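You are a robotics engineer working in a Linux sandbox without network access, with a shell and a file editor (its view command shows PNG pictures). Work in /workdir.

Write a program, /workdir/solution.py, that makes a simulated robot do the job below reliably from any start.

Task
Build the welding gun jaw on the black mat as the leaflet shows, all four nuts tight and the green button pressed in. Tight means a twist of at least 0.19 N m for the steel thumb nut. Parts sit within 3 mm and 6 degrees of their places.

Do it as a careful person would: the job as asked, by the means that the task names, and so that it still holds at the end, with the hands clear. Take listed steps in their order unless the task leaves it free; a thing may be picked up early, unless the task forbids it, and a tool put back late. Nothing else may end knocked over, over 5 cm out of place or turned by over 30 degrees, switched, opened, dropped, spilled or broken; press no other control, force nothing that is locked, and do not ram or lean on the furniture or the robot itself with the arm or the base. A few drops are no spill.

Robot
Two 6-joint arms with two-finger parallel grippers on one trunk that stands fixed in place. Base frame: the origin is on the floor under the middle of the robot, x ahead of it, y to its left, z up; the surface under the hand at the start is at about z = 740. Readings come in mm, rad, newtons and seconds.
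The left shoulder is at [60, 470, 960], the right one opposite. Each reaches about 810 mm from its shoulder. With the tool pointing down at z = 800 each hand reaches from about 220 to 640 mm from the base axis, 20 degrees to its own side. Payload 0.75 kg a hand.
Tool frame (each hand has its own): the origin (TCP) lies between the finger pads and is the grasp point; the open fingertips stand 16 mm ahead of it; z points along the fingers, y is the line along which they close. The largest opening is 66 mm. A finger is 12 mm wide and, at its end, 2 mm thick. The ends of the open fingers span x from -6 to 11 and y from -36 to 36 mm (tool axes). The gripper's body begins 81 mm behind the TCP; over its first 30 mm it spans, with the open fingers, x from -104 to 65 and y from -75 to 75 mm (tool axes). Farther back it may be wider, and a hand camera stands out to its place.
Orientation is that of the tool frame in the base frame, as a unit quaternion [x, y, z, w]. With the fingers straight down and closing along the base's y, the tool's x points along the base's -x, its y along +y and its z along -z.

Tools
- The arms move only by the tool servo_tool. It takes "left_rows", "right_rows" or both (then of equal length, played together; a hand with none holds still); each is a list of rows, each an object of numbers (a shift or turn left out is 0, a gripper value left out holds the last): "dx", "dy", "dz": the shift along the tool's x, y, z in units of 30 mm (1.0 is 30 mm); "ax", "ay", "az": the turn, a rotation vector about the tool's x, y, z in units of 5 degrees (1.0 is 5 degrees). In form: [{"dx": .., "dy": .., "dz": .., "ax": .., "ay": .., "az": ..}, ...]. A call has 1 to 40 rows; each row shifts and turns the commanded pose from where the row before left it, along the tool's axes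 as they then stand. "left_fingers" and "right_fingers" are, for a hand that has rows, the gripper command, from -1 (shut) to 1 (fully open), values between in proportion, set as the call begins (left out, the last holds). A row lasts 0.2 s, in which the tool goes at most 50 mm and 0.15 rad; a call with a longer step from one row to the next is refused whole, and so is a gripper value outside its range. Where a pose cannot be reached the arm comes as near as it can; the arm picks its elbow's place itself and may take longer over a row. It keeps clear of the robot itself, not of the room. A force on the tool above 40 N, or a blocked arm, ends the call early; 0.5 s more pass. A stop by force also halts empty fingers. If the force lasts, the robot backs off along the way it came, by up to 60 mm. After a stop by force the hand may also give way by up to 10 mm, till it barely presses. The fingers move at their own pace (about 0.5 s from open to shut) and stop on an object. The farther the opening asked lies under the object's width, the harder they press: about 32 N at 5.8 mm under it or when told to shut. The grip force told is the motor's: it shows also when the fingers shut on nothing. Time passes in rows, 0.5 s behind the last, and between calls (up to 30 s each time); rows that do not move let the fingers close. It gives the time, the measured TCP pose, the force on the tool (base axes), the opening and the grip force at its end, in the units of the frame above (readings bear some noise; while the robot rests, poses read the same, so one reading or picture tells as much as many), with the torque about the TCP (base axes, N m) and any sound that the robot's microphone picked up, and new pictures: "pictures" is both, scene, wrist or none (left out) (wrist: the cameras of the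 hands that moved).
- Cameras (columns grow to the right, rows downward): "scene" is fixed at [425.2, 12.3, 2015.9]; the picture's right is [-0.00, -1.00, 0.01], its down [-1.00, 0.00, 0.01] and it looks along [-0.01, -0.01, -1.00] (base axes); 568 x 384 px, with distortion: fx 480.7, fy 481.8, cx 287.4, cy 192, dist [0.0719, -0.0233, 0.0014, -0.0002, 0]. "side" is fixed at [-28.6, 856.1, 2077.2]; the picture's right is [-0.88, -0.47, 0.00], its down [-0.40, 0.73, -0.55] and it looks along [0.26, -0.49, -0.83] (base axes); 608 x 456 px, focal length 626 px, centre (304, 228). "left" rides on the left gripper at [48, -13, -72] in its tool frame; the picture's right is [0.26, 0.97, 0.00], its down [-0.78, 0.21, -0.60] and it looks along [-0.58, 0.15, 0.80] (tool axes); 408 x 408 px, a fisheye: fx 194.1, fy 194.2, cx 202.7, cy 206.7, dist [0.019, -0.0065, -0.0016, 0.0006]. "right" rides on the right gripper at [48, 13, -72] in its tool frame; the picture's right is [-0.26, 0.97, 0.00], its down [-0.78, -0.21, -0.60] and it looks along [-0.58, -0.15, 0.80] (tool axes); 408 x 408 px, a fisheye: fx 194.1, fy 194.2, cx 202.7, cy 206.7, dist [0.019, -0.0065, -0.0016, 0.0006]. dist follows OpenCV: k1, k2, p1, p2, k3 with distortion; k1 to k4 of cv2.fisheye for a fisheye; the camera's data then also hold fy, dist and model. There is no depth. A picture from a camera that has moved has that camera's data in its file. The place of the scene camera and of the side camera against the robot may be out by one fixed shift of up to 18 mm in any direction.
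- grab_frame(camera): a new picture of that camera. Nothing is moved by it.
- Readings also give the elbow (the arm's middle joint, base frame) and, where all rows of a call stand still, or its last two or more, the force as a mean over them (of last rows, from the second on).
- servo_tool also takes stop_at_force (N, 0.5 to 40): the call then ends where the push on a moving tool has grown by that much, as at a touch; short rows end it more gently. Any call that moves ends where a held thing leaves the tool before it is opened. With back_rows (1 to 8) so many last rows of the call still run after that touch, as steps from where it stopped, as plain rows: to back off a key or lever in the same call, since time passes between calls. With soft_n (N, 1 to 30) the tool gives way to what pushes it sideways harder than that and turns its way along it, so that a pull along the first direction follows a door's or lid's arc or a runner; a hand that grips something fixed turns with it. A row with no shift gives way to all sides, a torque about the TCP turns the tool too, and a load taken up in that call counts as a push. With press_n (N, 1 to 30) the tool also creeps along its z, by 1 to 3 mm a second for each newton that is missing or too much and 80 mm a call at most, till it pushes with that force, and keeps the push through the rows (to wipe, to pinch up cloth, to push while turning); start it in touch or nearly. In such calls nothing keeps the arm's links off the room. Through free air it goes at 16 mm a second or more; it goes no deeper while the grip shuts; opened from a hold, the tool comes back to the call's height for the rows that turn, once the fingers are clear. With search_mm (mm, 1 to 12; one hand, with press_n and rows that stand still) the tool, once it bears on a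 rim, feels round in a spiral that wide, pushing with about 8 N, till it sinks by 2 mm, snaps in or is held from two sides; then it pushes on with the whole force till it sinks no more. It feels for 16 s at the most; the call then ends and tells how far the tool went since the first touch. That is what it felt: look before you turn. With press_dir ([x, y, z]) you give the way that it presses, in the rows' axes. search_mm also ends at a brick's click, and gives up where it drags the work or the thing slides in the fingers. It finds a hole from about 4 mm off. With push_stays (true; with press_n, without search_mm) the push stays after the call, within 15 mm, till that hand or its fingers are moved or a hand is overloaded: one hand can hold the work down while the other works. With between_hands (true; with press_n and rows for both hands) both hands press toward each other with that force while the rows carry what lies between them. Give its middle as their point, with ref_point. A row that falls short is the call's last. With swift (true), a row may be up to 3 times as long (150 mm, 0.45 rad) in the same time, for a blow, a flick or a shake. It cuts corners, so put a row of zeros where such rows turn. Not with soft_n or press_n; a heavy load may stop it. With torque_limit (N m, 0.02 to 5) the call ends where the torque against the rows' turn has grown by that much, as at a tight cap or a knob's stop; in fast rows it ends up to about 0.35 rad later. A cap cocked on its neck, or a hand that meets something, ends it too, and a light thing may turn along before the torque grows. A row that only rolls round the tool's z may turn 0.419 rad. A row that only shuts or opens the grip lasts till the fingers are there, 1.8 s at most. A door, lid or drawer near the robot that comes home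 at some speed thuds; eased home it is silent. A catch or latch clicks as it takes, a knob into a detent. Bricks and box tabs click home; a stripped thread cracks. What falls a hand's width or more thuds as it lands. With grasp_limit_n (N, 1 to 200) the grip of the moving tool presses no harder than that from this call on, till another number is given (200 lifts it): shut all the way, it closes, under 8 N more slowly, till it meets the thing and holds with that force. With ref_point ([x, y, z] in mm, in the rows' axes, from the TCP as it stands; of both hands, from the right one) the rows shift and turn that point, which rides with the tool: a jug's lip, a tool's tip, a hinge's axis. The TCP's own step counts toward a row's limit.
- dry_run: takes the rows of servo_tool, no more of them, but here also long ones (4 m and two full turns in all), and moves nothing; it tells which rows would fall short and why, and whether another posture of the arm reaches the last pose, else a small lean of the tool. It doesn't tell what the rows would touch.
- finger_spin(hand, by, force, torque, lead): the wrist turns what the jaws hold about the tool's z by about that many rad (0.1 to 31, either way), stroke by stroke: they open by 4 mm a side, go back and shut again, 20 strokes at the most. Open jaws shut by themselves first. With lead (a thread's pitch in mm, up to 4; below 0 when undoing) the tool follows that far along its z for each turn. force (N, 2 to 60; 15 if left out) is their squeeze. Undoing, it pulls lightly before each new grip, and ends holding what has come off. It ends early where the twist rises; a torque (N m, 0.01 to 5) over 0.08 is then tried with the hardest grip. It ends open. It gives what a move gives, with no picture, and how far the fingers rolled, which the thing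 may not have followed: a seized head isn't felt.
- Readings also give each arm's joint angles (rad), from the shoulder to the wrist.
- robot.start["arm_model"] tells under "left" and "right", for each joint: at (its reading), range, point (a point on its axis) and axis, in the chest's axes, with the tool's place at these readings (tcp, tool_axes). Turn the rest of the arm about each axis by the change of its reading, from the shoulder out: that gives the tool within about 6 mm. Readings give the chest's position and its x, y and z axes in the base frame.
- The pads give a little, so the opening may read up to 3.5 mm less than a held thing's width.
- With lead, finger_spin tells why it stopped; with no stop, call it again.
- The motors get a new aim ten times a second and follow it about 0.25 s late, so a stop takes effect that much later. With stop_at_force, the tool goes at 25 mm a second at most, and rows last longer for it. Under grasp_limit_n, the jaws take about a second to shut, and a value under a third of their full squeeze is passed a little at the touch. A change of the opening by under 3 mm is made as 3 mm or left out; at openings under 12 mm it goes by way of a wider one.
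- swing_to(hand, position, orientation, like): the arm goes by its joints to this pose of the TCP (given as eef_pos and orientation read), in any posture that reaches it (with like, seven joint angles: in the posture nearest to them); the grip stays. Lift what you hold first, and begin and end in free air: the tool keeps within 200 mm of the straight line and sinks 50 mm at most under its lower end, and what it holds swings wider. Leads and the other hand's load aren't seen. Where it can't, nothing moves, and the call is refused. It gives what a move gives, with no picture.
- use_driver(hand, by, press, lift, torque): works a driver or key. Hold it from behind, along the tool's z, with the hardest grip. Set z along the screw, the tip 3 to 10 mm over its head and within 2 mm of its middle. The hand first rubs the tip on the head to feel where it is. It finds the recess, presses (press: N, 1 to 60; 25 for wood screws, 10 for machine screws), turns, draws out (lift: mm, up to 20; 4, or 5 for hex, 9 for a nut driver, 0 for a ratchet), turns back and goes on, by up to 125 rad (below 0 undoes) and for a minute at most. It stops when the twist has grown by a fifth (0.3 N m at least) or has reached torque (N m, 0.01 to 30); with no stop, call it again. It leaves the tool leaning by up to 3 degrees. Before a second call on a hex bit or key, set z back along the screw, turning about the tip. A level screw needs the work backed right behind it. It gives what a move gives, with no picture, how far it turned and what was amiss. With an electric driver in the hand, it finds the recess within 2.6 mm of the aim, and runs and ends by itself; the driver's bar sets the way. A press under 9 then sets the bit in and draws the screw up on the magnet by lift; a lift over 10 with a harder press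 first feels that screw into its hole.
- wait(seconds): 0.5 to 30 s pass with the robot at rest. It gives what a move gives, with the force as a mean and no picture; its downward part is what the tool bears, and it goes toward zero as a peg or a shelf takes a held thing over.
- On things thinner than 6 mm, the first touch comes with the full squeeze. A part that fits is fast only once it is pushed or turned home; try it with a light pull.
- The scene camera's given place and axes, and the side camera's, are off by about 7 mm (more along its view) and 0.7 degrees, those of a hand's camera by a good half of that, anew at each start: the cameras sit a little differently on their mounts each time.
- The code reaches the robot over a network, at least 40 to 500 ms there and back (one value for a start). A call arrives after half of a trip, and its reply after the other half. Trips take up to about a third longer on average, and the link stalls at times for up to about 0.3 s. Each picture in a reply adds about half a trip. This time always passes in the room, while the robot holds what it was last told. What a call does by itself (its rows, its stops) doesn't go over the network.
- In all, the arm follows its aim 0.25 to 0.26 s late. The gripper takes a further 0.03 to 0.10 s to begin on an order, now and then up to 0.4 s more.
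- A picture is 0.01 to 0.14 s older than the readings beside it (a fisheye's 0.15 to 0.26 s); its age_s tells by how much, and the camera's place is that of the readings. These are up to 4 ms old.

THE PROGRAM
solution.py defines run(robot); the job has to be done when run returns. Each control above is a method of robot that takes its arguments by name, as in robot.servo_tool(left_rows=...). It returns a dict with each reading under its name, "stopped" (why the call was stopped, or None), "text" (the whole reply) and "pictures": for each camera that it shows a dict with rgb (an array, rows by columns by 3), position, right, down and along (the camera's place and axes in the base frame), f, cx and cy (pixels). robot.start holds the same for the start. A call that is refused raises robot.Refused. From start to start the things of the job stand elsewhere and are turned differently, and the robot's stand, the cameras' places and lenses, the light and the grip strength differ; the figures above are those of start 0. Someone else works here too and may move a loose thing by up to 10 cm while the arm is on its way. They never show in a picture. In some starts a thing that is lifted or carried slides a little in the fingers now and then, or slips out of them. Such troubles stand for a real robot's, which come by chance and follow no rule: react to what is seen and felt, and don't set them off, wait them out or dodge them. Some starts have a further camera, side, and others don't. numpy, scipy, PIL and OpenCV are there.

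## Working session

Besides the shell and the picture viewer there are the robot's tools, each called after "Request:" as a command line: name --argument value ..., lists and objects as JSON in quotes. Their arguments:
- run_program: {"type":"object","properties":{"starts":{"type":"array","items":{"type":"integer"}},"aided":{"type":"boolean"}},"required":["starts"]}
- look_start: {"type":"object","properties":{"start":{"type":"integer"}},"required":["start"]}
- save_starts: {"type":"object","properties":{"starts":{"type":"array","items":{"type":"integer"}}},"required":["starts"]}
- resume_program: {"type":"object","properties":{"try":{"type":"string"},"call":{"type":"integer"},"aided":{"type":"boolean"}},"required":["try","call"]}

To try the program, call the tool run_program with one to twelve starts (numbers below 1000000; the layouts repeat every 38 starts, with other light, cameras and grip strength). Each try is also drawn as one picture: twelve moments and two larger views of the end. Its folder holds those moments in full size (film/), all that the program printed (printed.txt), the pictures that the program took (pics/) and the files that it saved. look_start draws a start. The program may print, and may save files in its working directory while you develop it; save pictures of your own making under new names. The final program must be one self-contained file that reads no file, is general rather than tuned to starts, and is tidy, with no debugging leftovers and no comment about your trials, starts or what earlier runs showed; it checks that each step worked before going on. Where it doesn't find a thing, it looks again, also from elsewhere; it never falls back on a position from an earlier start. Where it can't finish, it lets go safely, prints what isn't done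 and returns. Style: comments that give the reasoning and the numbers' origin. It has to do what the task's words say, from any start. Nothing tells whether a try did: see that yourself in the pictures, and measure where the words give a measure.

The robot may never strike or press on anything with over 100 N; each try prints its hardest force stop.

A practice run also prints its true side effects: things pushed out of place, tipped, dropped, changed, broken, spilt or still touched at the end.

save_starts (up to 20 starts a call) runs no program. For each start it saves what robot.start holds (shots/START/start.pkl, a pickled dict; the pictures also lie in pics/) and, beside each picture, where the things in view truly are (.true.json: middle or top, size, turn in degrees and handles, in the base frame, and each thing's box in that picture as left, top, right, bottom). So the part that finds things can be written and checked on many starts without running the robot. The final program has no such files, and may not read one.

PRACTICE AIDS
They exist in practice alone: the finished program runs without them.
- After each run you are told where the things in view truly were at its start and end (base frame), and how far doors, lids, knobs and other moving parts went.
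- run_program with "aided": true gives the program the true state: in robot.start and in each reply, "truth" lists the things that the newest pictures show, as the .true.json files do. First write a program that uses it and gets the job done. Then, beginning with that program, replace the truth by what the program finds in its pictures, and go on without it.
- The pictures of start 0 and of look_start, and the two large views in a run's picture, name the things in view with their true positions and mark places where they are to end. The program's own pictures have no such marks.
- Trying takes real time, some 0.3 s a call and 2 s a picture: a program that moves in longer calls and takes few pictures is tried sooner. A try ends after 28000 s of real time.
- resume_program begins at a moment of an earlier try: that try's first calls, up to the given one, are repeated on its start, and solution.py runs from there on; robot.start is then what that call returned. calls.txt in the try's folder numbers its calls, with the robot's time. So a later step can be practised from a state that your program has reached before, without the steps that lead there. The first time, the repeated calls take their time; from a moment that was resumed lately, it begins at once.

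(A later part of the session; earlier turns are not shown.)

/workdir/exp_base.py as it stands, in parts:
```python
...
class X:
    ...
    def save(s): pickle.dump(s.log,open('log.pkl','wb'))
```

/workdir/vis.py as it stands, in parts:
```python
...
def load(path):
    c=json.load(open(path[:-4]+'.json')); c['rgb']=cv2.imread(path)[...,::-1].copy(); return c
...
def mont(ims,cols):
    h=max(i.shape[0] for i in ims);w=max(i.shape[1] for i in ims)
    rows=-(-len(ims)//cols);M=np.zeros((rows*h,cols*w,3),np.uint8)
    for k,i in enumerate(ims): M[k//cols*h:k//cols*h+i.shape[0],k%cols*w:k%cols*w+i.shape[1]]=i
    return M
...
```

```bash
cd /workdir; cat src/a_geometry.py src/b_camera.py dev.py
```

```text
import itertools

import cv2
import numpy as np
from scipy.spatial import ConvexHull

# ----------------------------------------------------------------------------------------------
# Rigid motions. Lengths are mm, angles rad, poses 4 x 4 matrices.
# ----------------------------------------------------------------------------------------------
X, Y, Z = np.eye(3)
DEG = np.pi / 180
TABLE = 740.0  # the bench top, from the task's description


def norm(v):
    return np.linalg.norm(v, axis=-1)


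def unit(v):
    v = np.asarray(v, float)
    return v / (norm(v)[..., None] + 1e-12)


def wrap(angle):
    return (angle + np.pi) % (2 * np.pi) - np.pi


def rot(v):
    return cv2.Rodrigues(np.asarray(v, float))[0]


def rotvec(R):
    v = np.array([R[2, 1] - R[1, 2], R[0, 2] - R[2, 0], R[1, 0] - R[0, 1]]) / 2
    s, c = norm(v), (np.trace(R[:3, :3]) - 1) / 2
    if s < 1e-6 and c < 0:
        return cv2.Rodrigues(np.ascontiguousarray(R[:3, :3]))[0].ravel()
    return v * (np.arctan2(s, c) / s if s > 1e-12 else 1.0)


def angle_between(a, b):
    return np.arctan2(norm(np.cross(a, b)), np.dot(a, b))


def turn_onto(a, b):
    """The least rotation that takes direction a onto b."""
    axis = np.cross(a, b)
    if norm(axis) < 1e-9:
        axis = np.cross(a, X if abs(unit(a)[0]) < 0.9 else Y)
    return rot(unit(axis) * angle_between(a, b))


def pose(p=(0, 0, 0), R=None):
    T = np.eye(4)
    T[:3, 3] = p
    if R is not None:
        T[:3, :3] = R
    return T


def flat_pose(x, y, z, yaw=0.0):
    return pose((x, y, z), rot(Z * yaw))


def inverse(T):
    return pose(-T[:3, :3].T @ T[:3, 3], T[:3, :3].T)


def apply(T, points):
    return np.asarray(points, float) @ T[:3, :3].T + T[:3, 3]


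def shifted(T, by):
    return pose(T[:3, 3] + by, T[:3, :3])


def nudged(T, step):
    """T shifted by step[:3] and turned by step[3:] about its own origin, in the outer axes."""
    return pose(T[:3, 3] + step[:3], rot(step[3:]) @ T[:3, :3])


def gap(T, U):
    """The step for which nudged(T, step) is U."""
    return np.r_[U[:3, 3] - T[:3, 3], rotvec(U[:3, :3] @ T[:3, :3].T)]


def heading(T):
    return np.arctan2(T[1, 0], T[0, 0])


def cross_matrix(v):
    return np.array([[0, -v[2], v[1]], [v[2], 0, -v[0]], [-v[1], v[0], 0.0]])


# ----------------------------------------------------------------------------------------------
# Shapes: unions of convex solids, with the lines that a camera sees of them.
# ----------------------------------------------------------------------------------------------
class Piece:
    """One convex solid or one mark on a face.

    planes: rows (n, d), inside where n.x <= d.   creases: rows (point, tangent, n1, n2) along the
    edges between two faces.   limbs: rows (axis point, axis, radius) of round walls, whose outline
    depends on the viewer.   skin: rows (point, normal) on the surface.
    """

    def __init__(self, paint, planes=None, creases=(), limbs=(), skin=(), bore=None):
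        self.paint, self.planes, self.bore = paint, planes, bore
        self.creases = np.vstack(creases) if len(creases) else np.zeros((0, 12))
        self.limbs = np.vstack(limbs) if len(limbs) else np.zeros((0, 7))
        self.skin = np.vstack(skin) if len(skin) else np.zeros((0, 6))


def columns(points, *others):
    return np.hstack([points] + [np.broadcast_to(o, (len(points), np.shape(o)[-1])) for o in others])


def along(a, b, step, least=1):
    n = max(least, int(norm(b - a) / step + 0.37))
    return a + (np.arange(n)[:, None] + 0.5) / n * (b - a)


def circle(axis, n):
    u = unit(np.cross(axis, Y if abs(axis[1]) < 0.9 else X))
    a = (np.arange(n)[:, None] + 0.5) * 2 * np.pi / n
    return np.cos(a) * u + np.sin(a) * np.cross(axis, u)


def slab(outline, z0, z1, paint, step=4.0):
    """An upright prism over a convex, anticlockwise outline."""
    corners = np.c_[np.array(outline, float), np.zeros(len(outline))]
    ahead = np.roll(corners, -1, 0)
    sides = np.cross(unit(ahead - corners), Z)
    planes = np.vstack([np.c_[sides, (sides * corners).sum(1)], [*Z, z1], [*-Z, -z0]])
    creases, skin = [], []
    for a, b, n, before in zip(corners, ahead, sides, np.roll(sides, 1, 0)):
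        for z, face in ((z0, -Z), (z1, Z)):
            creases.append(columns(along(a, b, step) + z * Z, unit(b - a), n, face))
        creases.append(columns(along(a + z0 * Z, a + z1 * Z, step), Z, n, before))
        for level in along(z0 * Z, z1 * Z, 1.5 * step):
            skin.append(columns(along(a, b, 1.5 * step) + level, n))
    low, high = corners.min(0), corners.max(0)
    grid = (along(low * X, high * X, 1.5 * step)[:, None] + along(low * Y, high * Y, 1.5 * step)).reshape(-1, 3)
    grid = grid[(grid @ sides.T < planes[:-2, 3] - 1).all(1)]
    skin += [columns(grid + z1 * Z, Z), columns(grid + z0 * Z, -Z)]
    return Piece(paint, planes, creases, skin=skin)


def box(x0, x1, y0, y1, z0, z1, paint, step=4.0):
    return slab([(x0, y0), (x1, y0), (x1, y1), (x0, y1)], z0, z1, paint, step)


def rod(a, b, radius, paint, rims=(True, True), step=2.5):
    a, b = np.array(a, float), np.array(b, float)
    axis = unit(b - a)
    sides = circle(axis, 10)
    planes = np.vstack([np.c_[sides, sides @ a + radius * np.cos(np.pi / 10)], [*axis, axis @ b], [*-axis, -axis @ a]])
    out = circle(axis, max(12, int(2 * np.pi * radius / step + 0.37)))
    creases, skin = [], [columns(c + radius * sides, sides) for c in along(a, b, 2 * step)]
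    for end, face, has_rim in ((a, -axis, rims[0]), (b, axis, rims[1])):
        if has_rim:
            creases.append(columns(end + radius * out, np.cross(axis, out), out, face))
            skin += [columns(end + share * radius * sides, face) for share in (0.3, 0.78)]
    return Piece(paint, planes, creases, [columns(along(a, b, step, 2), axis, [radius])], skin)


def post(x, y, z0, z1, diameter, paint, rims=(True, True)):
    return rod((x, y, z0), (x, y, z1), diameter / 2, paint, rims)


def tube(path, radius, paint):
    return [rod(a, b, radius, paint, (False, False), 4.0) for a, b in zip(path, path[1:])]


def hole(x, y, z0, z1, diameter, through=True):
    out = circle(Z, max(12, int(np.pi * diameter / 2.5 + 0.37)))
    faces = ((z1, Z), (z0, -Z)) if through else ((z1, Z),)
    creases = [columns((x, y, z) + diameter / 2 * out, np.cross(Z, out), n, n) for z, n in faces]
    return Piece("hole", creases=creases, bore=(x, y, z0, z1, diameter / 2))


def lump(points, paint):
    """The convex hull of some points, as an obstacle without lines of its own."""
    faces = ConvexHull(points).equations * [1, 1, 1, -1]
    _, first = np.unique(np.round(faces, 4), axis=0, return_index=True)
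    piece = Piece(paint, faces[first])
    piece.corners = np.array(points, float)
    return piece


class Shape:
    def __init__(self, *pieces):
        self.pieces = pieces
        self.bores = [p.bore for p in pieces if p.bore]
        self.creases = np.vstack([p.creases for p in pieces])
        self.limbs = np.vstack([p.limbs for p in pieces])
        self.crease_piece = np.concatenate([np.full(len(p.creases), i) for i, p in enumerate(pieces)])
        self.limb_piece = np.concatenate([np.full(len(p.limbs), i) for i, p in enumerate(pieces)])
        solids = [p.planes for p in pieces if p.planes is not None]
        most = max(map(len, solids))
        self.planes = np.array([np.vstack([s, np.repeat(s[:1], most - len(s), 0)]) for s in solids])
        skin = np.vstack([p.skin for p in pieces])
        paint = np.concatenate([np.full(len(p.skin), p.paint, object) for p in pieces])
        bare = self.depth(skin[:, :3] + 0.8 * skin[:, 3:]) > 0
        for x, y, _, _, radius in self.bores:
            bare &= norm(skin[:, :2] - (x, y)) > radius + 0.7
        self.skin, self.paint = skin[bare], paint[bare]
        self.cloud = np.vstack([skin[:, :3], self.creases[:, :3]] + [getattr(p, "corners", np.zeros((0, 3))) for p in pieces])
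        self.middle = (self.cloud.min(0) + self.cloud.max(0)) / 2
        self.radius = norm(self.cloud - self.middle).max()

    def depth(self, points):
        """Distance to the nearest solid, below zero inside (an underestimate off corners)."""
        heights = points @ self.planes[..., :3].reshape(-1, 3).T - self.planes[..., 3].ravel()
        return heights.reshape(len(points), *self.planes.shape[:2]).max(2).min(1)

    def hides(self, points, eye, margin=-0.35):
        """Which points lie behind or in a solid as seen from eye (all in the shape's frame)."""
        hidden = np.zeros(len(points), bool)
        sight = eye - points
        share = np.clip(((self.middle - points) * sight).sum(1) / (sight ** 2).sum(1), 0, 1)
        near = norm(points + share[:, None] * sight - self.middle) < self.radius + abs(margin) + 1
        if near.any():
            normals, size = self.planes[..., :3].reshape(-1, 3).T, (near.sum(), *self.planes.shape[:2])
            room = (self.planes[..., 3].ravel() + margin - points[near] @ normals).reshape(size)
            rate = (sight[near] @ normals).reshape(size)
            share = room / np.where(np.abs(rate) < 1e-9, 1e-9, rate)
            enters = np.where(rate < -1e-9, share, 0).max(2)
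            leaves = np.where(rate >= -1e-9, share, 1).min(2)
            hidden[near] = (np.maximum(enters, 0) < np.minimum(leaves, 1)).any(1)
        return hidden

    def lines(self, eye):
        """Points, tangents, outward directions, piece numbers and is-outline flags facing eye."""
        P, T, N1, N2 = np.split(self.creases, 4, 1)
        sight = unit(eye - P)
        front1, front2 = (sight * N1).sum(1) > 0.02, (sight * N2).sum(1) > 0.02
        C, A, r = self.limbs[:, :3], self.limbs[:, 3:6], self.limbs[:, 6:]
        towards = eye - C
        towards -= (towards * A).sum(1, keepdims=True) * A
        sine = np.minimum(r / (norm(towards)[:, None] + 1e-9), 1)
        forward, aside = unit(towards) * sine, np.cross(A, unit(towards)) * np.sqrt(1 - sine ** 2)
        outside = sine[:, 0] < 0.9
        return dict(
            points=np.vstack([P, C + r * (forward + aside), C + r * (forward - aside)]),
            tangents=np.vstack([T, A, A]),
            outward=np.vstack([N1 + N2, forward + aside, forward - aside]),
            piece=np.r_[self.crease_piece, self.limb_piece, self.limb_piece],
            outline=np.r_[front1 != front2, outside, outside],
            facing=np.r_[front1 | front2, outside, outside])


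# ----------------------------------------------------------------------------------------------
# Pictures
# ----------------------------------------------------------------------------------------------
class View:
    """A picture with its lens and its pose T (columns: right, down, along)."""

    def __init__(self, picture):
        self.rgb = np.asarray(picture["rgb"])
        self.told = pose(picture["position"], self.nearest_rotation(picture))
        self.T = self.told
        self.focal = np.array([picture["f"], picture.get("fy", picture["f"])])
        self.centre = np.array([picture["cx"], picture["cy"]])
        self.fisheye = picture.get("model") == "fisheye"
        self.dist = np.asarray(picture.get("dist", np.zeros(5)), float)
        self.screens = []  # (shape, pose in the camera's frame) of the camera's own gripper
        # Brightness and two colour differences; colour counts double, since shadows hardly change it.
        mix = np.array([[0.33, 0.34, 0.33], [1.0, 0.0, -1.0], [-0.6, 1.2, -0.6]], np.float32)
        self.tones = self.rgb.astype(np.float32) @ mix.T

    @staticmethod
    def nearest_rotation(picture):
        u, _, vt = np.linalg.svd(np.array([picture["right"], picture["down"], picture["along"]], float).T)
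        return u @ vt

    @property
    def eye(self):
        return self.T[:3, 3]

    def pixels(self, points):
        q = (points - self.eye) @ self.T[:3, :3]
        k = self.dist
        if self.fisheye:
            r = np.hypot(q[..., 0], q[..., 1]) + 1e-9
            t = np.minimum(np.arctan2(r, q[..., 2]), 1.5)
            t2 = t * t
            xy = q[..., :2] * (t * (1 + t2 * (k[0] + t2 * (k[1] + t2 * (k[2] + t2 * k[3])))) / r)[..., None]
        else:
            x, y = (np.clip(q[..., i] / np.maximum(q[..., 2], 1), -1.2, 1.2) for i in (0, 1))
            r2 = x * x + y * y
            s = 1 + r2 * (k[0] + r2 * (k[1] + r2 * k[4]))
            xy = np.stack([x * s + 2 * k[2] * x * y + k[3] * (r2 + 2 * x * x),
                           y * s + k[2] * (r2 + 2 * y * y) + 2 * k[3] * x * y], -1)
        return xy * self.focal + self.centre

    def rays(self, pixels):
        xy, k = (np.asarray(pixels, float) - self.centre) / self.focal, self.dist
        if self.fisheye:
            r = t = norm(xy) + 1e-9
            for _ in range(5):
                t2 = t * t
                t = r / (1 + t2 * (k[0] + t2 * (k[1] + t2 * (k[2] + t2 * k[3]))))
            q = np.concatenate([xy * (np.sin(t) / r)[..., None], np.cos(t)[..., None]], -1)
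        else:
            bare = xy
            for _ in range(5):
                r2 = (bare ** 2).sum(-1, keepdims=True)
                bare = xy / (1 + r2 * (k[0] + r2 * (k[1] + r2 * k[4])))
            q = unit(np.concatenate([bare, np.ones_like(bare[..., :1])], -1))
        return q @ self.T[:3, :3].T

    def on_level(self, pixels, z):
        rays = self.rays(pixels)
        return self.eye + rays * ((z - self.eye[2]) / np.minimum(rays[..., 2], -0.02))[..., None]

    def inside(self, pixels, border=3):
        height, width = self.rgb.shape[:2]
        ok = ((pixels > border) & (pixels < (width - 1 - border, height - 1 - border))).all(-1)
        if self.fisheye:  # the lens's image circle ends 62 degrees off its axis
            ok &= norm((pixels - self.centre) / self.focal) < 1.07 - border / self.focal[0]
        return ok

    def sees(self, points, others=()):
        """Which points are in the picture and not behind the gripper or one of others (shape, pose)."""
        ok = self.inside(self.pixels(points))
        screens = [(shape, self.T @ T, 1.0) for shape, T in self.screens]
        for shape, T, margin in screens + [(shape, T, -0.35) for shape, T in others]:
            if ok.any():
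                back = inverse(T)
                ok[ok] = ~shape.hides(apply(back, points[ok]), apply(back, self.eye), margin)
        return ok

    def lines_of(self, shape, T, others=()):
        """The lines of a shape at pose T that this picture shows, in the base frame."""
        lines = shape.lines(apply(inverse(T), self.eye))
        points = apply(T, lines["points"])
        keep = lines["facing"].copy()
        keep[keep] = self.sees(points[keep], [(shape, T), *others])
        tangents = lines["tangents"] @ T[:3, :3].T
        keep &= norm(np.cross(tangents, unit(points - self.eye))) > 0.2
        return dict(index=np.flatnonzero(keep), points=points[keep], tangents=tangents[keep],
                    outward=lines["outward"][keep] @ T[:3, :3].T, piece=lines["piece"][keep],
                    outline=lines["outline"][keep])

    def across(self, points, tangents):
        """Pixels, their lines' normals in the picture, and px along that normal per mm of shift."""
        at = self.pixels(points)
        slopes = (self.pixels(points[:, None] + 0.05 * np.eye(3)) - at[:, None]) / 0.05
        run = unit(np.einsum("nij,ni->nj", slopes, tangents))
        normals = run[:, ::-1] * (1, -1)
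        return at, normals, np.einsum("nij,nj->ni", slopes, normals)

    def sample(self, image, pixels):
        flat = pixels.reshape(-1, 2).astype(np.float32)
        count = len(flat)
        flat = np.vstack([flat, np.zeros((-count % 256 or 0, 2), np.float32)]).reshape(-1, 256, 2)
        if not count:
            return np.zeros(pixels.shape[:-1] + image.shape[2:], image.dtype)
        values = cv2.remap(image, flat, None, cv2.INTER_LINEAR, borderMode=cv2.BORDER_REPLICATE)
        return values.reshape(-1, *image.shape[2:])[:count].reshape(pixels.shape[:-1] + image.shape[2:])

    def edges_near(self, at, normals, reach, most=3):
        """Offsets (px) and strengths of the clearest edges that cross each normal within reach."""
        steps = np.arange(-2 * int(reach) - 4, 2 * int(reach) + 5) / 2
        spots = at[:, None] + steps[:, None] * normals[:, None]
        run = normals[:, None, ::-1] * (1, -1)
        profile = sum(self.sample(self.tones, spots + k * run) for k in (-1, 0, 1)) / 3
        slope = norm(profile[:, 3:] - profile[:, :-3]) / 1.5
        steps = (steps[3:] + steps[:-3]) / 2
        before, here, after = slope[:, :-2], slope[:, 1:-1], slope[:, 2:]
        peaks = np.where((here >= before) & (here > after), here, 0)
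        exact = steps[1:-1] + 0.25 * (before - after) / np.minimum(before - 2 * here + after, -1e-6)
        order = np.argsort(-peaks, 1)[:, :most]
        return np.take_along_axis(exact, order, 1), np.take_along_axis(peaks, order, 1)
import glob,pickle,json,sys
def _load():
    src=''.join(open(f).read() for f in sorted(glob.glob('/workdir/src/*.py')))
    open('/workdir/built.py','w').write(src)
_load()
from built import *
import vis
np.set_printoptions(precision=2,suppress=True,linewidth=170)
def draw(v,items,s=3,col=(255,0,255),im=None,others=None):
    if im is None: im=cv2.resize(v.rgb,None,fx=s,fy=s,interpolation=cv2.INTER_CUBIC)
    for k,(sh,T) in enumerate(items):
        L=v.lines_of(sh,T,[o for j,o in enumerate(items) if j!=k] if others is None else others)
        for p in v.pixels(L['points']):
            cv2.circle(im,tuple(np.round(((p+.5)*s-.5)*4).astype(int)),3,col,-1,cv2.LINE_AA,2)
    return im
def rect(v,T,x0,x1,y0,y1,z=0,res=0.25,grid=10):
    a,b=np.meshgrid(np.arange(x0,x1,res),np.arange(y1,y0,-res))
    P=apply(T,np.stack([a,b,a*0+z],-1));m=v.pixels(P).astype(np.float32)
    im=cv2.remap(v.rgb,m,None,cv2.INTER_CUBIC)
    if grid:
        for x in range(int(np.ceil(x0/grid))*grid,int(x1),grid):
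            for y in range(int(np.ceil(y0/grid))*grid,int(y1),grid):
                cv2.circle(im,(int(round((x-x0)/res)),int(round((y1-y)/res))),2 if x or y else 4,(0,255,0) if x%(5*grid) or y%(5*grid) else (255,0,0),-1)
    return im
```

```bash
cd /workdir; cat kin.py exp_base.py models_dev.py vis.py tab.py; cat solution.py | head -100
```

```text
import numpy as np
from scipy.spatial.transform import Rotation as Rot
UP=np.hypot(300,59.55);PHI=np.arctan2(59.55,300);FORE=300.;HAND=199.8
def rz(a):c,s=np.cos(a),np.sin(a);return np.array([[c,-s,0],[s,c,0],[0,0,1.]])
def ry(a):c,s=np.cos(a),np.sin(a);return np.array([[c,0,s],[0,1,0],[-s,0,c]])
def six(h,q7):
    s=-1 if h=='left' else 1
    return np.array([s*q7[0],q7[1],q7[3],s*q7[4],q7[5],s*q7[6]])
def fk(h,q,full=False):
    S=np.array([60,470. if h=='left' else -470.,960])
    R1=rz(q[0]);R2=R1@ry(q[1]);E=S+R2@np.array([59.55,0,300]);R3=R2@ry(q[2]);W=E+R3[:,2]*FORE
    R4=R3@rz(q[3]);R5=R4@ry(q[4]);R=R5@rz(q[5]);p=W+R[:,2]*HAND
    if full: return p,R,[S,S,E,W,W,W],[R1[:,2],R1[:,1],R2[:,1],R3[:,2],R4[:,1],R5[:,2]]
    return p,R
def ik(h,p,R):
    S=np.array([60,470. if h=='left' else -470.,960]);w=p-R[:,2]*HAND-S
    d=np.linalg.norm(w);q0=np.arctan2(w[1],w[0])
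    b=np.arccos(np.clip((d*d-UP*UP-FORE*FORE)/(2*UP*FORE),-1,1))
    q1=np.arctan2(np.hypot(w[0],w[1]),w[2])-np.arctan2(FORE*np.sin(b),UP+FORE*np.cos(b))-PHI;q2=b+PHI
    M=(rz(q0)@ry(q1+q2)).T@R
    return np.array([q0,q1,q2,np.arctan2(M[1,2],M[0,2]),np.arccos(np.clip(M[2,2],-1,1)),np.arctan2(M[2,1],-M[2,0])])
import numpy as np, pickle
from scipy.spatial.transform import Rotation as Rot
DOWN=np.array([[-1,0,0],[0,1,0],[0,0,-1.]])
def Rz(a): return Rot.from_euler('z',a,degrees=True).as_matrix()
def Ry(a): return Rot.from_euler('y',a,degrees=True).as_matrix()
def Rx(a): return Rot.from_euler('x',a,degrees=True).as_matrix()
def tilt(d,yaw=0,roll=0): return Rz(yaw)@Ry(-d)@DOWN@Rz(roll)
def rows_to(p0,R0,p1,R1,step=45,astep=0.14):
    rv=Rot.from_matrix(R0.T@R1).as_rotvec()
    n=int(max(1,np.ceil(np.linalg.norm(p1-p0)/step),np.ceil(np.linalg.norm(rv)/astep)))
    rows=[];R=R0
    for i in range(n):
        d=R.T@(p1-p0)/n/30; a=np.degrees(rv/n)/5
        rows.append(dict(dx=d[0],dy=d[1],dz=d[2],ax=a[0],ay=a[1],az=a[2]))
        R=R@Rot.from_rotvec(rv/n).as_matrix()
    return rows
def reach(h,p,R):
    s=np.array([60,470 if h=='left' else -470,960]); return np.linalg.norm(np.array(p)-200*R[:,2]-s)
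class X:
    def __init__(s,robot):
        s.robot=robot;st=robot.start
        s.P={h:(np.array(st[h+'_eef_pos']),Rot.from_quat(st[h+'_orientation']).as_matrix()) for h in('left','right')}
        s.log=[];s.r=st
    def go(s,h,p,R=None,pic='wrist',step=45,still=2,tag='',**kw):
        p=np.array(p,float); R=s.P[h][1] if R is None else R
        if reach(h,p,R)>603: print('UNREACH',h,p,reach(h,p,R)); return
        rows=rows_to(*s.P[h],p,R,step)
        r=s.robot.servo_tool(**{h+'_rows':rows+[{}]*still},pictures=pic,**kw)
        s.P[h]=(p,R); s.r=r
        q=Rot.from_quat(r[h+'_orientation']).as_matrix()
        print('GO',tag,h,np.round(p,1),'err',np.round(np.array(r[h+'_eef_pos'])-p,1),np.round(np.degrees(Rot.from_matrix(q@R.T).as_rotvec()),2),'F',r[h+'_force'],'w',r[h+'_width'],r['stopped'],r['time'])
        s.log.append(dict(r,cmd=(h,p,R),tag=tag))
        return r
    def save(s): pickle.dump(s.log,open('log.pkl','wb'))
from dev import *
PAR=dict(
 base=dict(x0=-24,y0=-18,x1=149,y1=118,c1=16,c2=53,c3=15,t=8,bx=96,px=121,py=51,cx=-4,cy=104,h=62,d=8),
 mat=dict(w=349,l=179,t=2),
 tray=dict(w=220,l=230,h=18,h1x=-25,h2x=45,hy=-38,h1d=8,h2d=14,r1y=12,r1x=-85,r1s=50,r2x=-84,r3y=-90,r3x=-80,r3s=53,ph=8,pd=7),
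 wwash=dict(d=19),bwash=dict(d=9),
 strip=dict(s=96,d=15),
 straight=dict(x0=-17,x1=132,w=28,h=18,s=96,d=14,r=7,xe=265,ye=30),
 hooked=dict(x0=-76,x1=36,w=30,h=18,d=19,lx0=-6,lx1=15,ly=58,lz=6,hx=5,hy=48,hd=7),
 cyl=dict(x0=14,x1=26,x2=80,x3=92,w=28,b=26,ed=24,eh=12,hd=9,s=125,rd=18,rh=8,rhd=8,rr=4),
 top=dict(t=8,d=10,bx=52,by=98,bd=13,hx0=30,hx1=90,hy0=41,hy1=61,hh=40),
)
def outline(p): return [(p['x0'],p['y0']),(p['x1']-p['c1'],p['y0']),(p['x1'],p['y0']+p['c1']),(p['x1'],p['y1']-p['c2']),(p['x1']-p['c2'],p['y1']),(p['x0']+p['c3'],p['y1']),(p['x0'],p['y1']-p['c3'])]
def studs(p): return [(0,0),(p['bx'],0),(p['px'],p['py']),(p['cx'],p['cy'])]
def make(n,P):
    p=P[n]
    if n=='base': return Shape(slab(outline(p),0,p['t'],'blue'),*[post(x,y,p['t'],p['h'],p['d'],'steel') for x,y in studs(p)])
    if n=='mat': return Shape(box(-p['w']/2,p['w']/2,-p['l']/2,p['l']/2,0,p['t'],'black',8))
    if n=='tray':
        pegs=[(p['r1x']+k*p['r1s'],p['r1y']) for k in range(3)]+[(p['r2x'],p['hy'])]+[(p['r3x']+k*p['r3s'],p['r3y']) for k in range(4)]
        return Shape(box(-p['w']/2,p['w']/2,-p['l']/2,p['l']/2,0,p['h'],'grey',7),hole(p['h1x'],p['hy'],0,p['h'],p['h1d'],False),hole(p['h2x'],p['hy'],0,p['h'],p['h2d'],False),*[post(x,y,p['h'],p['h']+p['ph'],p['pd'],'grey') for x,y in pegs])
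    if n=='wwash': return Shape(post(0,0,0,6,48,'white'),hole(0,0,0,6,p['d']))
    if n=='bwash': return Shape(post(0,0,0,5,24,'brown'),hole(0,0,0,5,p['d']))
    if n=='strip': return Shape(box(-65,65,-15,15,0,6,'brown'),hole(-p['s']/2,0,0,6,p['d']),hole(p['s']/2,0,0,6,p['d']))
    if n=='straight': return Shape(box(p['x0'],p['x1'],-p['w']/2,p['w']/2,0,p['h'],'alu'),hole(0,0,0,p['h'],p['d']),hole(p['s'],0,0,p['h'],p['d']),rod((p['x1'],0,p['h']/2),(p['xe']-20,0,p['h']/2),p['r'],'copper',(False,False),4))
    if n=='hooked': return Shape(box(p['x0'],p['x1'],-p['w']/2,p['w']/2,0,p['h'],'alu'),hole(0,0,0,p['h'],p['d']),box(p['lx0'],p['lx1'],p['w']/2-1,p['ly'],0,p['lz'],'alu'),hole(p['hx'],p['hy'],0,p['lz'],p['hd']))
    if n=='cyl':
        w,b=p['w']/2,p['b']/2
        return Shape(box(p['x0'],p['x1'],-w,w,14-w,14+w,'black',3),box(p['x1'],p['x2'],-b,b,14-b,14+b,'alu',3),box(p['x2'],p['x3'],-w,w,14-w,14+w,'black',3),post(0,0,14-p['eh']/2,14+p['eh']/2,p['ed'],'black'),hole(0,0,14-p['eh']/2,14+p['eh']/2,p['hd']),post(p['s'],0,14-p['rh']/2,14+p['rh']/2,p['rd'],'steel'),hole(p['s'],0,14-p['rh']/2,14+p['rh']/2,p['rhd']),rod((p['x3'],0,14),(p['s']-p['rd']/2,0,14),p['rr'],'steel',(False,False)))
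    if n=='top':
        b=P['base']
        return Shape(slab(outline(b),0,p['t'],'blue'),*[hole(x,y,0,p['t'],p['d']) for x,y in studs(b)],hole(p['bx'],p['by'],0,p['t'],p['bd']),box(p['hx0'],p['hx1'],p['hy0'],p['hy1'],p['t'],p['hh'],'black'))
def tour(run):
    L=[r for r in pickle.load(open(run+'/log.pkl','rb')) if r.get('pictures')]
    V=[]
    for r in L:
        for h,c in r['pictures'].items():
            v=View(c);v.hand=h;v.r=r;v.tag=r.get('tag');V.append(v)
    for h in ('left','right'):
        vs=[v for v in V if v.hand==h]
        if not vs: continue
        m=np.percentile([v.rgb.max(2) for v in vs],85,axis=0)<75
        m=cv2.dilate(m.astype(np.uint8),np.ones((7,7),np.uint8))
        for v in vs: v.mask=m
    return V
_sees=View.sees
def sees(self,points,others=()):
    ok=_sees(self,points,others)
    if hasattr(self,'mask'): ok&=self.sample(self.mask,self.pixels(points))==0
    return ok
View.sees=sees
def initial(s):
    import tab
    T={}
    for t in tab.truth(s): T.setdefault(t['name'],[]).append(t)
    w=max(T['white thrust washer'],key=lambda t:t['centre'][1])['centre']
    W=flat_pose(w[0],w[1],740,-90*DEG)
    B=[['tray',W@pose((75,-75,0))],['mat',W@pose((392,-75.5,0))],['base',W@pose((266.5,-124,2))]]
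    def add(n,name,off):
        for t in T[name]:
            B.append([n,flat_pose(*t['centre'][:2],t['foot_top_z'][0] if n not in('straight','hooked') else 740,t['yaw']*DEG)@pose(off)])
    add('wwash','white thrust washer',(0,0,0));add('bwash','brown insulating washer',(0,0,0));add('strip','brown insulating strip',(0,0,0))
    add('straight','straight copper arm',(-128,-8,0));add('hooked','hooked copper arm',(-37,-21,0));add('cyl','small air cylinder',(-61,0,0));add('top','blue handle plate',(-62.5,-50,0))
    return B
import numpy as np, cv2, json
def load(path):
    c=json.load(open(path[:-4]+'.json')); c['rgb']=cv2.imread(path)[...,::-1].copy(); return c
def proj(c,P):
    R=np.array([c['right'],c['down'],c['along']]); q=(np.asarray(P,float)-c['position'])@R.T
    fx=c['f'];fy=c.get('fy',fx);d=c.get('dist')
    if c.get('model')=='fisheye':
        r=np.hypot(q[...,0],q[...,1])+1e-9; t=np.arctan2(r,q[...,2]); t2=t*t
        s=t*(1+t2*(d[0]+t2*(d[1]+t2*(d[2]+t2*d[3]))))/r
        x,y=q[...,0]*s,q[...,1]*s
    else:
        x,y=q[...,0]/q[...,2],q[...,1]/q[...,2]
        if d is not None:
            r2=x*x+y*y;k=1+r2*(d[0]+r2*(d[1]+r2*d[4]))
            x,y=x*k+2*d[2]*x*y+d[3]*(r2+2*x*x),y*k+d[2]*(r2+2*y*y)+2*d[3]*x*y
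    return np.stack([fx*x+c['cx'],fy*y+c['cy']],-1)
def plane(c,o,u,v,w,h,res):
    a,b=np.meshgrid(np.arange(0,w,res),np.arange(0,h,res))
    P=np.array(o)+a[...,None]*np.array(u)+b[...,None]*np.array(v)
    m=proj(c,P).astype(np.float32)
    return cv2.remap(c['rgb'],m[...,0],m[...,1],cv2.INTER_CUBIC)
def save(n,im): cv2.imwrite(f'v/{n}.png',np.ascontiguousarray(im[...,::-1]))
def mont(ims,cols):
    h=max(i.shape[0] for i in ims);w=max(i.shape[1] for i in ims)
    rows=-(-len(ims)//cols);M=np.zeros((rows*h,cols*w,3),np.uint8)
    for k,i in enumerate(ims): M[k//cols*h:k//cols*h+i.shape[0],k%cols*w:k%cols*w+i.shape[1]]=i
    return M
def ray(c,uv):
    uv=np.asarray(uv,float);fx=c['f'];fy=c.get('fy',fx);d=c.get('dist')
    x,y=(uv[...,0]-c['cx'])/fx,(uv[...,1]-c['cy'])/fy
    if c.get('model')=='fisheye':
        r=np.hypot(x,y)+1e-12;t=r.copy()
        for _ in range(8):
            t2=t*t;t=r/(1+t2*(d[0]+t2*(d[1]+t2*(d[2]+t2*d[3]))))
        q=np.stack([x/r*np.sin(t),y/r*np.sin(t),np.cos(t)],-1)
    else:
        a,b=x,y
        if d is not None:
            for _ in range(8):
                r2=a*a+b*b;k=1+r2*(d[0]+r2*(d[1]+r2*d[4]))
                a,b=(x-2*d[2]*a*b-d[3]*(r2+2*a*a))/k,(y-d[2]*(r2+2*b*b)-2*d[3]*a*b)/k
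        q=np.stack([a,b,np.ones_like(a)],-1);q/=np.linalg.norm(q,axis=-1,keepdims=True)
    return q@np.array([c['right'],c['down'],c['along']])
def tri(obs):
    A=np.zeros((3,3));b=np.zeros(3)
    for c,uv in obs:
        d=ray(c,uv);d/=np.linalg.norm(d);M=np.eye(3)-np.outer(d,d);A+=M;b+=M@np.array(c['position'])
    return np.linalg.solve(A,b)
def onz(c,uv,z):
    d=ray(c,uv);p=np.array(c['position']);return p+d*((z-p[2])/d[...,2])[...,None]
import json,glob,collections,pickle,numpy as np
def truth(s):
    T={}
    for f in glob.glob(f'shots/{s}/pics/*.true.json'):
        for t in json.load(open(f))['things']:
            T[(t['name'],tuple(t['centre']))]=t
    return list(T.values())
if __name__=='__main__':
    D=collections.defaultdict(list)
    for s in range(38):
        for t in truth(s): D[t['name']].append((s,t))
    for n,l in D.items():
        print('==',n,len(l),l[0][1]['size'], set(k for _,t in l for k in t))
        print('; '.join(f"{s}:{t['centre'][0]:.0f},{t['centre'][1]:.0f},{t['centre'][2]:.0f} y{t['yaw']:.0f}"+(f" T{t['tilt']}" if t['tilt'] else '') for s,t in l))
import numpy as np, pickle
from scipy.spatial.transform import Rotation as Rot
DOWN=np.array([[-1,0,0],[0,1,0],[0,0,-1.]])
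def Rz(a): return Rot.from_euler('z',a,degrees=True).as_matrix()
def Ry(a): return Rot.from_euler('y',a,degrees=True).as_matrix()
def Rx(a): return Rot.from_euler('x',a,degrees=True).as_matrix()
def tilt(d,yaw=0,roll=0): return Rz(yaw)@Ry(-d)@DOWN@Rz(roll)
def rows_to(p0,R0,p1,R1,step=45,astep=0.14):
    rv=Rot.from_matrix(R0.T@R1).as_rotvec()
    n=int(max(1,np.ceil(np.linalg.norm(p1-p0)/step),np.ceil(np.linalg.norm(rv)/astep)))
    rows=[];R=R0
    for i in range(n):
        d=R.T@(p1-p0)/n/30; a=np.degrees(rv/n)/5
        rows.append(dict(dx=d[0],dy=d[1],dz=d[2],ax=a[0],ay=a[1],az=a[2]))
        R=R@Rot.from_rotvec(rv/n).as_matrix()
    return rows
def reach(h,p,R):
    s=np.array([60,470 if h=='left' else -470,960]); return np.linalg.norm(np.array(p)-200*R[:,2]-s)
class X:
    def __init__(s,robot):
        s.robot=robot;st=robot.start
        s.P={h:(np.array(st[h+'_eef_pos']),Rot.from_quat(st[h+'_orientation']).as_matrix()) for h in('left','right')}
        s.log=[];s.r=st
    def go(s,h,p,R=None,pic='wrist',step=45,still=2,tag='',**kw):
        p=np.array(p,float); R=s.P[h][1] if R is None else R
        if reach(h,p,R)>603: print('UNREACH',h,p,reach(h,p,R)); return
        rows=rows_to(*s.P[h],p,R,step)
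        r=s.robot.servo_tool(**{h+'_rows':rows+[{}]*still},pictures=pic,**kw)
        s.P[h]=(p,R); s.r=r
        q=Rot.from_quat(r[h+'_orientation']).as_matrix()
        print('GO',tag,h,np.round(p,1),'err',np.round(np.array(r[h+'_eef_pos'])-p,1),np.round(np.degrees(Rot.from_matrix(q@R.T).as_rotvec()),2),'F',r[h+'_force'],'w',r[h+'_width'],r['stopped'],r['time'])
        s.log.append(dict(r,cmd=(h,p,R),tag=tag))
        return r
    def save(s): pickle.dump(s.log,open('log.pkl','wb'))
import numpy as np
from scipy.spatial.transform import Rotation as Rot
UP=np.hypot(300,59.55);PHI=np.arctan2(59.55,300);FORE=300.;HAND=199.8
def rz(a):c,s=np.cos(a),np.sin(a);return np.array([[c,-s,0],[s,c,0],[0,0,1.]])
def ry(a):c,s=np.cos(a),np.sin(a);return np.array([[c,0,s],[0,1,0],[-s,0,c]])
def six(h,q7):
    s=-1 if h=='left' else 1
    return np.array([s*q7[0],q7[1],q7[3],s*q7[4],q7[5],s*q7[6]])
def fk(h,q,full=False):
    S=np.array([60,470. if h=='left' else -470.,960])
    R1=rz(q[0]);R2=R1@ry(q[1]);E=S+R2@np.array([59.55,0,300]);R3=R2@ry(q[2]);W=E+R3[:,2]*FORE
    R4=R3@rz(q[3]);R5=R4@ry(q[4]);R=R5@rz(q[5]);p=W+R[:,2]*HAND
    if full: return p,R,[S,S,E,W,W,W],[R1[:,2],R1[:,1],R2[:,1],R3[:,2],R4[:,1],R5[:,2]]
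    return p,R
def ik(h,p,R):
    S=np.array([60,470. if h=='left' else -470.,960]);w=p-R[:,2]*HAND-S
    d=np.linalg.norm(w);q0=np.arctan2(w[1],w[0])
    b=np.arccos(np.clip((d*d-UP*UP-FORE*FORE)/(2*UP*FORE),-1,1))
    q1=np.arctan2(np.hypot(w[0],w[1]),w[2])-np.arctan2(FORE*np.sin(b),UP+FORE*np.cos(b))-PHI;q2=b+PHI
    M=(rz(q0)@ry(q1+q2)).T@R
    return np.array([q0,q1,q2,np.arctan2(M[1,2],M[0,2]),np.arccos(np.clip(M[2,2],-1,1)),np.arctan2(M[2,1],-M[2,0])])
import time
def run(robot):
    x=X(robot);t0=time.time()
    T={}
    for t in robot.start['truth']: T.setdefault(t['name'],[]).append(np.array(t['centre']))
    w=max(T['white thrust washer'],key=lambda c:c[1])
    base=np.array([w[0]-80,w[1]-320,750]);tray=np.array([w[0]-70,w[1]-80,760])
    def view(h,c,hgt,tl,roll,tag):
        S=np.array([60,470. if h=='left' else -470.])
        az=np.degrees(np.arctan2(*(c[:2]-S)[::-1]))
        for t in range(tl,60,5):
            R=tilt(t,az,roll)
            p=c-R[:,2]*hgt-R[:,0]*25
            if reach(h,p,R)<590: break
        if p[0]<250: p[0]=250
        if np.linalg.norm(p-x.P[h][0])>130:
            q=x.P[h][0].copy();q[2]=max(q[2],900); x.go(h,q,pic='none',still=0)
        x.go(h,p,R,tag=tag)
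    x.go('right',[400,-480,1000],tilt(0),pic='none')
    h='left'
    for hg,tl,ro in ((220,0,0),(150,0,45),(150,0,-45),(110,0,-90),(110,20,0),(100,40,0),(110,0,60)): view(h,base,hg,tl,ro,'base')
    for hg,tl,ro in ((200,0,0),(110,0,50),(110,0,-60),(90,40,0)): view(h,tray,hg,tl,ro,'tray')
    view(h,np.array([w[0]-10,w[1]-150,768]),50,45,0,'bwash');view(h,w,50,45,0,'wwash')
    for n in ('hooked copper arm','brass pivot bush','steel link pin','black spacer','green trigger button','white insulating sleeve'):
        if n not in T: continue
        c=T[n][0]
        if c[0]<270: continue
        view(h,c,60,0,0,n); view(h,c,55,35 if c[0]>400 else 10,0,n)
        if n[0]=='h': view(h,c,110,0,60,n);view(h,c,110,0,-60,n)
    x.go('left',[400,480,1000],tilt(0),pic='none')
    h='right'
    for hg,tl,ro in ((220,0,0),(130,0,45),(130,0,-45),(100,40,0)): view(h,base,hg,tl,ro,'base')
    for n in ('straight copper arm','small air cylinder','blue handle plate','brown insulating strip'):
        c=T[n][-1]
        view(h,c,120,0,0,n); view(h,c,75,0,60,n); view(h,c,75,0,-60,n);view(h,c,70,40 if c[0]>400 else 10,0,n)
    print('real',time.time()-t0)
    x.save()
```

```bash
cd /workdir; cat bundle.py; cat t7.py; ls shots/0 shots/0/* | head -30; ls start0/pics; python3 -c "
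import pickle;s=pickle.load(open('shots/0/start.pkl','rb'));print(s.keys());print(s['arm_model'])"
```

```text
from models_dev import *
import copy,scipy.sparse as sp, scipy.sparse.linalg as spl
rng=np.random.default_rng(0)
def gather(v,B):
    out=[]
    for k,(sh,T) in enumerate(B):
        if norm(apply(T,sh.middle)-v.eye)>420: continue
        L=v.lines_of(sh,T,[o for j,o in enumerate(B) if j!=k])
        if len(L['points'])==0: continue
        at,n,g=v.across(L['points'],L['tangents']);L.update(at=at,n=n,g=g,k=k)
        L['w']=np.minimum(1,3*norm(g))*np.where(L['outline'],1,.6)
        out.append(L)
    return out
def coarse(v,B,sp_,sr):
    G=gather(v,B)
    if not G: return
    at,n,g,P,w=(np.concatenate([L[k] for L in G]) for k in('at','n','g','points','w'))
    J=-np.c_[g,np.cross(P-v.eye,g)]
    S=np.array([sp_]*3+[sr]*3);R=30
    off,st=v.edges_near(at,n,R,8)
    grid=np.arange(-R,R+1);mu=np.zeros(6);C=np.diag(S**2)
    for sg,m in ((3,3000),(2,1000),(1.5,600),(1,600),(.8,400)):
        prof=(np.minimum(st/15,1)[:,:,None]*np.exp(-.5*((off[:,:,None]-grid)/sg)**2)).max(1)
        prof-=prof.mean(1,keepdims=True);prof*=w[:,None]
        D=rng.multivariate_normal(mu,C,m);D[0]=mu
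        idx=np.clip(np.round(D@J.T).astype(int)+R,0,2*R)
        sc=prof[np.arange(len(at)),idx].sum(1)-3*((D/S)**2).sum(1)
        o=np.argsort(-sc)[:20];mu=D[o[0]];C=(D[o]-mu).T@(D[o]-mu)/20*.7+np.diag(S**2)*.002
    v.T=nudged(v.T,mu)
def bundle(runs,P,free,iters,reach=3,sig=1.):
    keys=[(n,k) for n in free for k in P[n]]
    for it in range(iters):
        SH={n:make(n,P) for n in P};SD={}
        for n,k in keys:
            Q=copy.deepcopy(P);Q[n][k]+=1e-3
            SD[n,k]={m:make(m,Q) for m in ([n]+(['top'] if n=='base' else [])) if m in P}
        N=len(keys);blocks=[];prior=[(i,1/5.,0) for i in range(N)]
        for R in runs:
            R['o']=N;N+=6*len(R['B'])
            for k,(n,T) in enumerate(R['B']):
                d=gap(T,R['B0'][k][1]);s=1/.4 if n in('wwash','bwash') else 1/10
                for j,w in enumerate([s,s,50,1e4,1e4,1e4 if n.endswith('wash') else 30]): prior.append((R['o']+6*k+j,w,d[j]))
            for v in R['V']:
                v.o=N;N+=6;d=gap(v.T,v.told)
                for j,w in enumerate([1/10]*3+[1/.07]*3): prior.append((v.o+j,w,d[j]))
        H=np.zeros((N,N));b=np.zeros(N);tot=[]
        for R in runs:
            B=[(SH[n],T) for n,T in R['B']]
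            for v in R['V']:
                v.inl=[0,0]
                for L in gather(v,B):
                    n,T=R['B'][L['k']];g=L['g'];Pp=L['points']
                    off,st=v.edges_near(L['at'],L['n'],reach)
                    sc=np.minimum(st/12,1)**2*np.exp(-.5*(off/(2*sig))**2);j=sc.argmax(1);ii=np.arange(len(j));r=off[ii,j];s=st[ii,j]
                    w=L['w']*np.clip((s-3)/12,0,1)/(1+(r/sig)**2)**2/4
                    cols=[v.o+np.arange(6),R['o']+6*L['k']+np.arange(6)];Js=[-np.c_[g,np.cross(Pp-v.eye,g)],np.c_[g,np.cross(Pp-T[:3,3],g)]]
                    e=apply(inverse(T),v.eye);p0=SH[n].lines(e)['points']
                    for i,key in enumerate(keys):
                        if n in SD[key]:
                            p1=SD[key][n].lines(e)['points']
                            if len(p1)==len(p0): cols.append([i]);Js.append((((p1-p0)[L['index']]@T[:3,:3].T*g).sum(1)/1e-3)[:,None])
                    c=np.concatenate(cols);J=np.hstack(Js)
                    H[np.ix_(c,c)]+=J.T@(J*w[:,None]);b[c]+=J.T@(w*r);tot.append(r[s>8]);v.inl[0]+=((s>8)&(abs(r)<1)).sum();v.inl[1]+=len(r)
        for i,w,d in prior: H[i,i]+=w*w;b[i]+=w*w*d
        x=np.linalg.solve(H,b);C=np.linalg.inv(H)
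        for i,(n,k) in enumerate(keys): P[n][k]+=float(np.clip(x[i],-2,2))
        for R in runs:
            for k,o in enumerate(R['B']): o[1]=nudged(o[1],x[R['o']+6*k:][:6])
            for v in R['V']: v.T=nudged(v.T,x[v.o:v.o+6]);v.C=C[v.o:v.o+6,v.o:v.o+6]
        print(it,'med',np.median(np.abs(np.concatenate(tot))),flush=True)
    return {k:C[i,i]**.5 for i,k in enumerate(keys)}
def show(P):
    for n in P: print(n,{k:round(v,1) for k,v in P[n].items()})
if __name__=='__main__':
    P=copy.deepcopy(PAR);runs=[]
    for s in (6,11,27):
        R=dict(V=tour(f'runs/006_start{s}'),B=initial(s),s=s);R['B0']=copy.deepcopy(R['B']);runs.append(R)
        B=[(make(n,P),T) for n,T in R['B']]
        for v in R['V']: coarse(v,B,5,2.5*DEG);coarse(v,B,2,.7*DEG)
    bundle(runs,P,[],2,5,2)
    bundle(runs,P,list(P),5,5,2)
    bundle(runs,P,list(P),5,3,1)
    bundle(runs,P,list(P),3,3,.6)
    show(P);pickle.dump((P,runs),open('bundle.pkl','wb'))
from bundle import *
import kin
P,runs=pickle.load(open('bundle.pkl','rb'))
def feats(v,which):
    h=v.hand;q=kin.six(h,v.r[h+'_joint angles']);p,R,O,A=kin.fk(h,q,True);e=v.told[:3,3]
    Jq=np.array([np.r_[np.cross(a,e-o),a] for o,a in zip(O,A)]).T
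    cols=[];sg=[]
    cols+=list(Jq.T*DEG);sg+=[2]*6
    Rt=R
    for a in Rt.T: cols.append(np.r_[a,0,0,0]);sg.append(3)
    for a in Rt.T: cols.append(np.r_[0,0,0,a]*DEG);sg.append(.4)
    if 'g' in which:
        m=[(O[1]+O[2])/2,O[2]+.5*(O[3]-O[2]),O[3]+R[:,2]*100];ms=[.8,.8,1.]
        for j,k in ((1,0),(2,1),(3,2),(4,2)):
            t=sum(np.cross(m[i]-O[j],-Z*ms[i]*9.8e-3)@A[j] for i in range(k,3));cols.append(Jq[:,j]*DEG*t);sg.append(.5)
    if 'b' in which:
        _,pc,Rc=v.r['cmd']
        for j in range(6):
            cols.append(Jq[:,j]*DEG*np.sign(v.dq[j]));sg.append(.3)
    if 's' in which:
        for a in np.eye(3): cols.append(np.r_[a,0,0,0]);sg.append(3)
        for a in np.eye(3): cols.append(np.r_[np.cross(a,e-O[0]),a]*DEG);sg.append(.4)
    return np.array(cols).T,np.array(sg)
for which in ('','g','gb','gs'):
  print('MODEL',which)
  for R in runs:
    for h in ('left','right'):
        V=[v for v in R['V'] if v.hand==h];prev=None
        for v in V:
            q=kin.six(h,v.r[h+'_joint angles']);v.dq=q-prev if prev is not None else q*0;prev=q
        V=[v for v in V if v.inl[1]>450]
        F=[feats(v,which) for v in V];sg=F[0][1];W=np.array([1/.5]*3+[1/(.15*DEG)]*3)
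        A=np.vstack([f[0]*W[:,None] for f in F]+[np.diag(1/sg)]);b=np.concatenate([gap(v.told,v.T)*W for v in V]+[sg*0])
        x=np.linalg.lstsq(A,b,rcond=None)[0];r=(b-A@x)[:6*len(V)].reshape(-1,6)/W
        print(R['s'],h[0],len(V),'rms',r[:,:3].std(0),r[:,3:].std(0)/DEG,'x',x)
shots/0/start.pkl

shots/0:
pics
start.pkl

shots/0/pics:
000_left.json
000_left.png
000_left.true.json
000_right.json
000_right.png
000_right.true.json
000_scene.json
000_scene.png
000_scene.true.json
000_side.json
000_side.png
000_side.true.json
000_left.json
000_left.png
000_right.json
000_right.png
000_scene.json
000_scene.png
000_side.json
000_side.png
dict_keys(['stopped', 'text', 'time', 'left_eef_pos', 'left_orientation', 'left_force', 'left_wrist_torque', 'left_width', 'left_grip_force', 'left_joint angles', 'left_elbow', 'right_eef_pos', 'right_orientation', 'right_force', 'right_wrist_torque', 'right_width', 'right_grip_force', 'right_joint angles', 'right_elbow', 'chest position', 'chest axes', 'pictures', 'arm_model'])
{'left': {'at': [-0.65555, 0.04468, 0.0, 1.64602, -0.00209, 1.48859, -0.65537], 'range': [[-3.05433, 3.05433], [-1.81514, 1.22173], [0.0, 0.0], [0.03491, 3.10669], [-3.05433, 3.05433], [-1.8326, 2.19911], [-3.05433, 3.05433]], 'point': [[60.0, 470.0, -48.1], [60.0, 470.0, 0.0], [60.0, 470.0, 0.0], [117.8, 514.4, 297.0], [275.2, 635.5, 273.1], [353.9, 696.0, 261.2], [350.6, 693.8, 156.5]], 'axis': [[0.0, 0.0, -1.0], [-0.6097, 0.7927, 0.0], [0.0, 0.0, 0.0], [-0.6097, 0.7927, 0.0], [-0.787, -0.6053, 0.1196], [-0.6095, 0.7928, 0.0021], [0.0311, 0.0213, 0.9993]], 'slides': [False, False, False, False, False, False, False], 'tcp': [347.7, 691.8, 61.6], 'tool_axes': [[-0.9995, -0.0004, 0.0303], [-0.0011, 0.9998, -0.0212], [-0.0303, -0.0213, -0.9993]]}, 'right': {'at': [0.74473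, 0.2817, 0.0, 1.45595, -0.00017, 1.41564, 0.74194], 'range': [[-3.05433, 3.05433], [-1.81514, 1.22173], [0.0, 0.0], [0.03491, 3.10669], [-3.05433, 3.05433], [-1.8326, 2.19911], [-3.05433, 3.05433]], 'point': [[60.0, -470.0, -48.0], [60.0, -470.0, 0.0], [60.0, -470.0, 0.0], [163.4, -374.7, 271.6], [308.4, -241.0, 238.4], [380.9, -174.2, 221.8], [380.0, -175.0, 117.1]], 'axis': [[0.0, 0.0, 1.0], [-0.6777, 0.7353, 0.0], [0.0, 0.0, 0.0], [-0.6777, 0.7353, 0.0], [0.7251, 0.6683, -0.1661], [-0.6778, 0.7353, -0.0002], [-0.0084, -0.008, -0.9999]], 'slides': [False, False, False, False, False, False, False], 'tcp': [379.3, -175.8, 22.1], 'tool_axes': [[-1.0, -0.0019, 0.0076], [-0.002, 1.0, -0.008], [-0.0076, -0.008, -0.9999]]}}
```

View /workdir/start0/pics/000_scene.png

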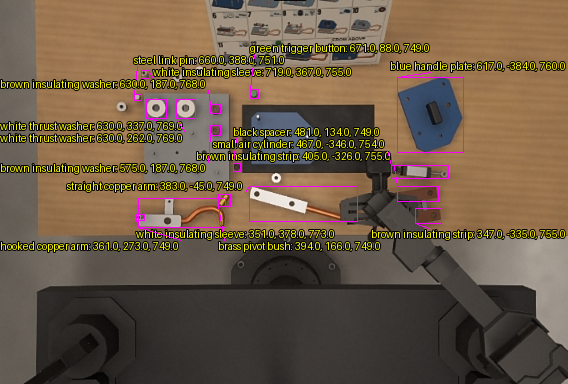

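```bash
cd /workdir; cat t3.py; python3 - <<'E'
import pickle,vis,numpy as np,cv2
L=[r for r in pickle.load(open('runs/006_start11/log.pkl','rb')) if r.get('pictures')]
print([(i,r['tag']) for i,r in enumerate(L)])
ims=[list(L[i]['pictures'].values())[0]['rgb'] for i in (0,4,5,7,10,11,14,17,18,20,22,24)]
vis.save('m',vis.mont(ims,4))
E
ls v | head -80
```

```text
from vis import *
import pickle,sys
L=[r for r in pickle.load(open(sys.argv[1]+'/log.pkl','rb')) if r.get('pictures')]
a,b=int(sys.argv[2]),int(sys.argv[3])
ims=[]
for i,r in list(enumerate(L))[a:b]:
    for h,c in r['pictures'].items():
        im=c['rgb'][::-1,::-1][90:].copy();cv2.putText(im,f'{i} {r["tag"][:12]}',(5,15),0,0.5,(255,255,0),1);ims.append(im)
save('a',mont(ims,4))
[(0, 'base'), (1, 'base'), (2, 'base'), (3, 'base'), (4, 'base'), (5, 'base'), (6, 'base'), (7, 'tray'), (8, 'tray'), (9, 'tray'), (10, 'tray'), (11, 'bwash'), (12, 'wwash'), (13, 'hooked copper arm'), (14, 'hooked copper arm'), (15, 'hooked copper arm'), (16, 'hooked copper arm'), (17, 'brass pivot bush'), (18, 'brass pivot bush'), (19, 'steel link pin'), (20, 'steel link pin'), (21, 'black spacer'), (22, 'black spacer'), (23, 'green trigger button'), (24, 'green trigger button'), (25, 'white insulating sleeve'), (26, 'white insulating sleeve'), (27, 'base'), (28, 'base'), (29, 'base'), (30, 'base'), (31, 'straight copper arm'), (32, 'straight copper arm'), (33, 'straight copper arm'), (34, 'straight copper arm'), (35, 'small air cylinder'), (36, 'small air cylinder'), (37, 'small air cylinder'), (38, 'small air cylinder'), (39, 'blue handle plate'), (40, 'blue handle plate'), (41, 'blue handle plate'), (42, 'blue handle plate'), (43, 'brown insulating strip'), (44, 'brown insulating strip'), (45, 'brown insulating strip'), (46, 'brown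 insulating strip')]
a.png
b.png
m.png
m0.png
m12.png
m18.png
m6.png
s0_right.png
s0_scene.png
s0_side.png
top0.png
top1.png
```

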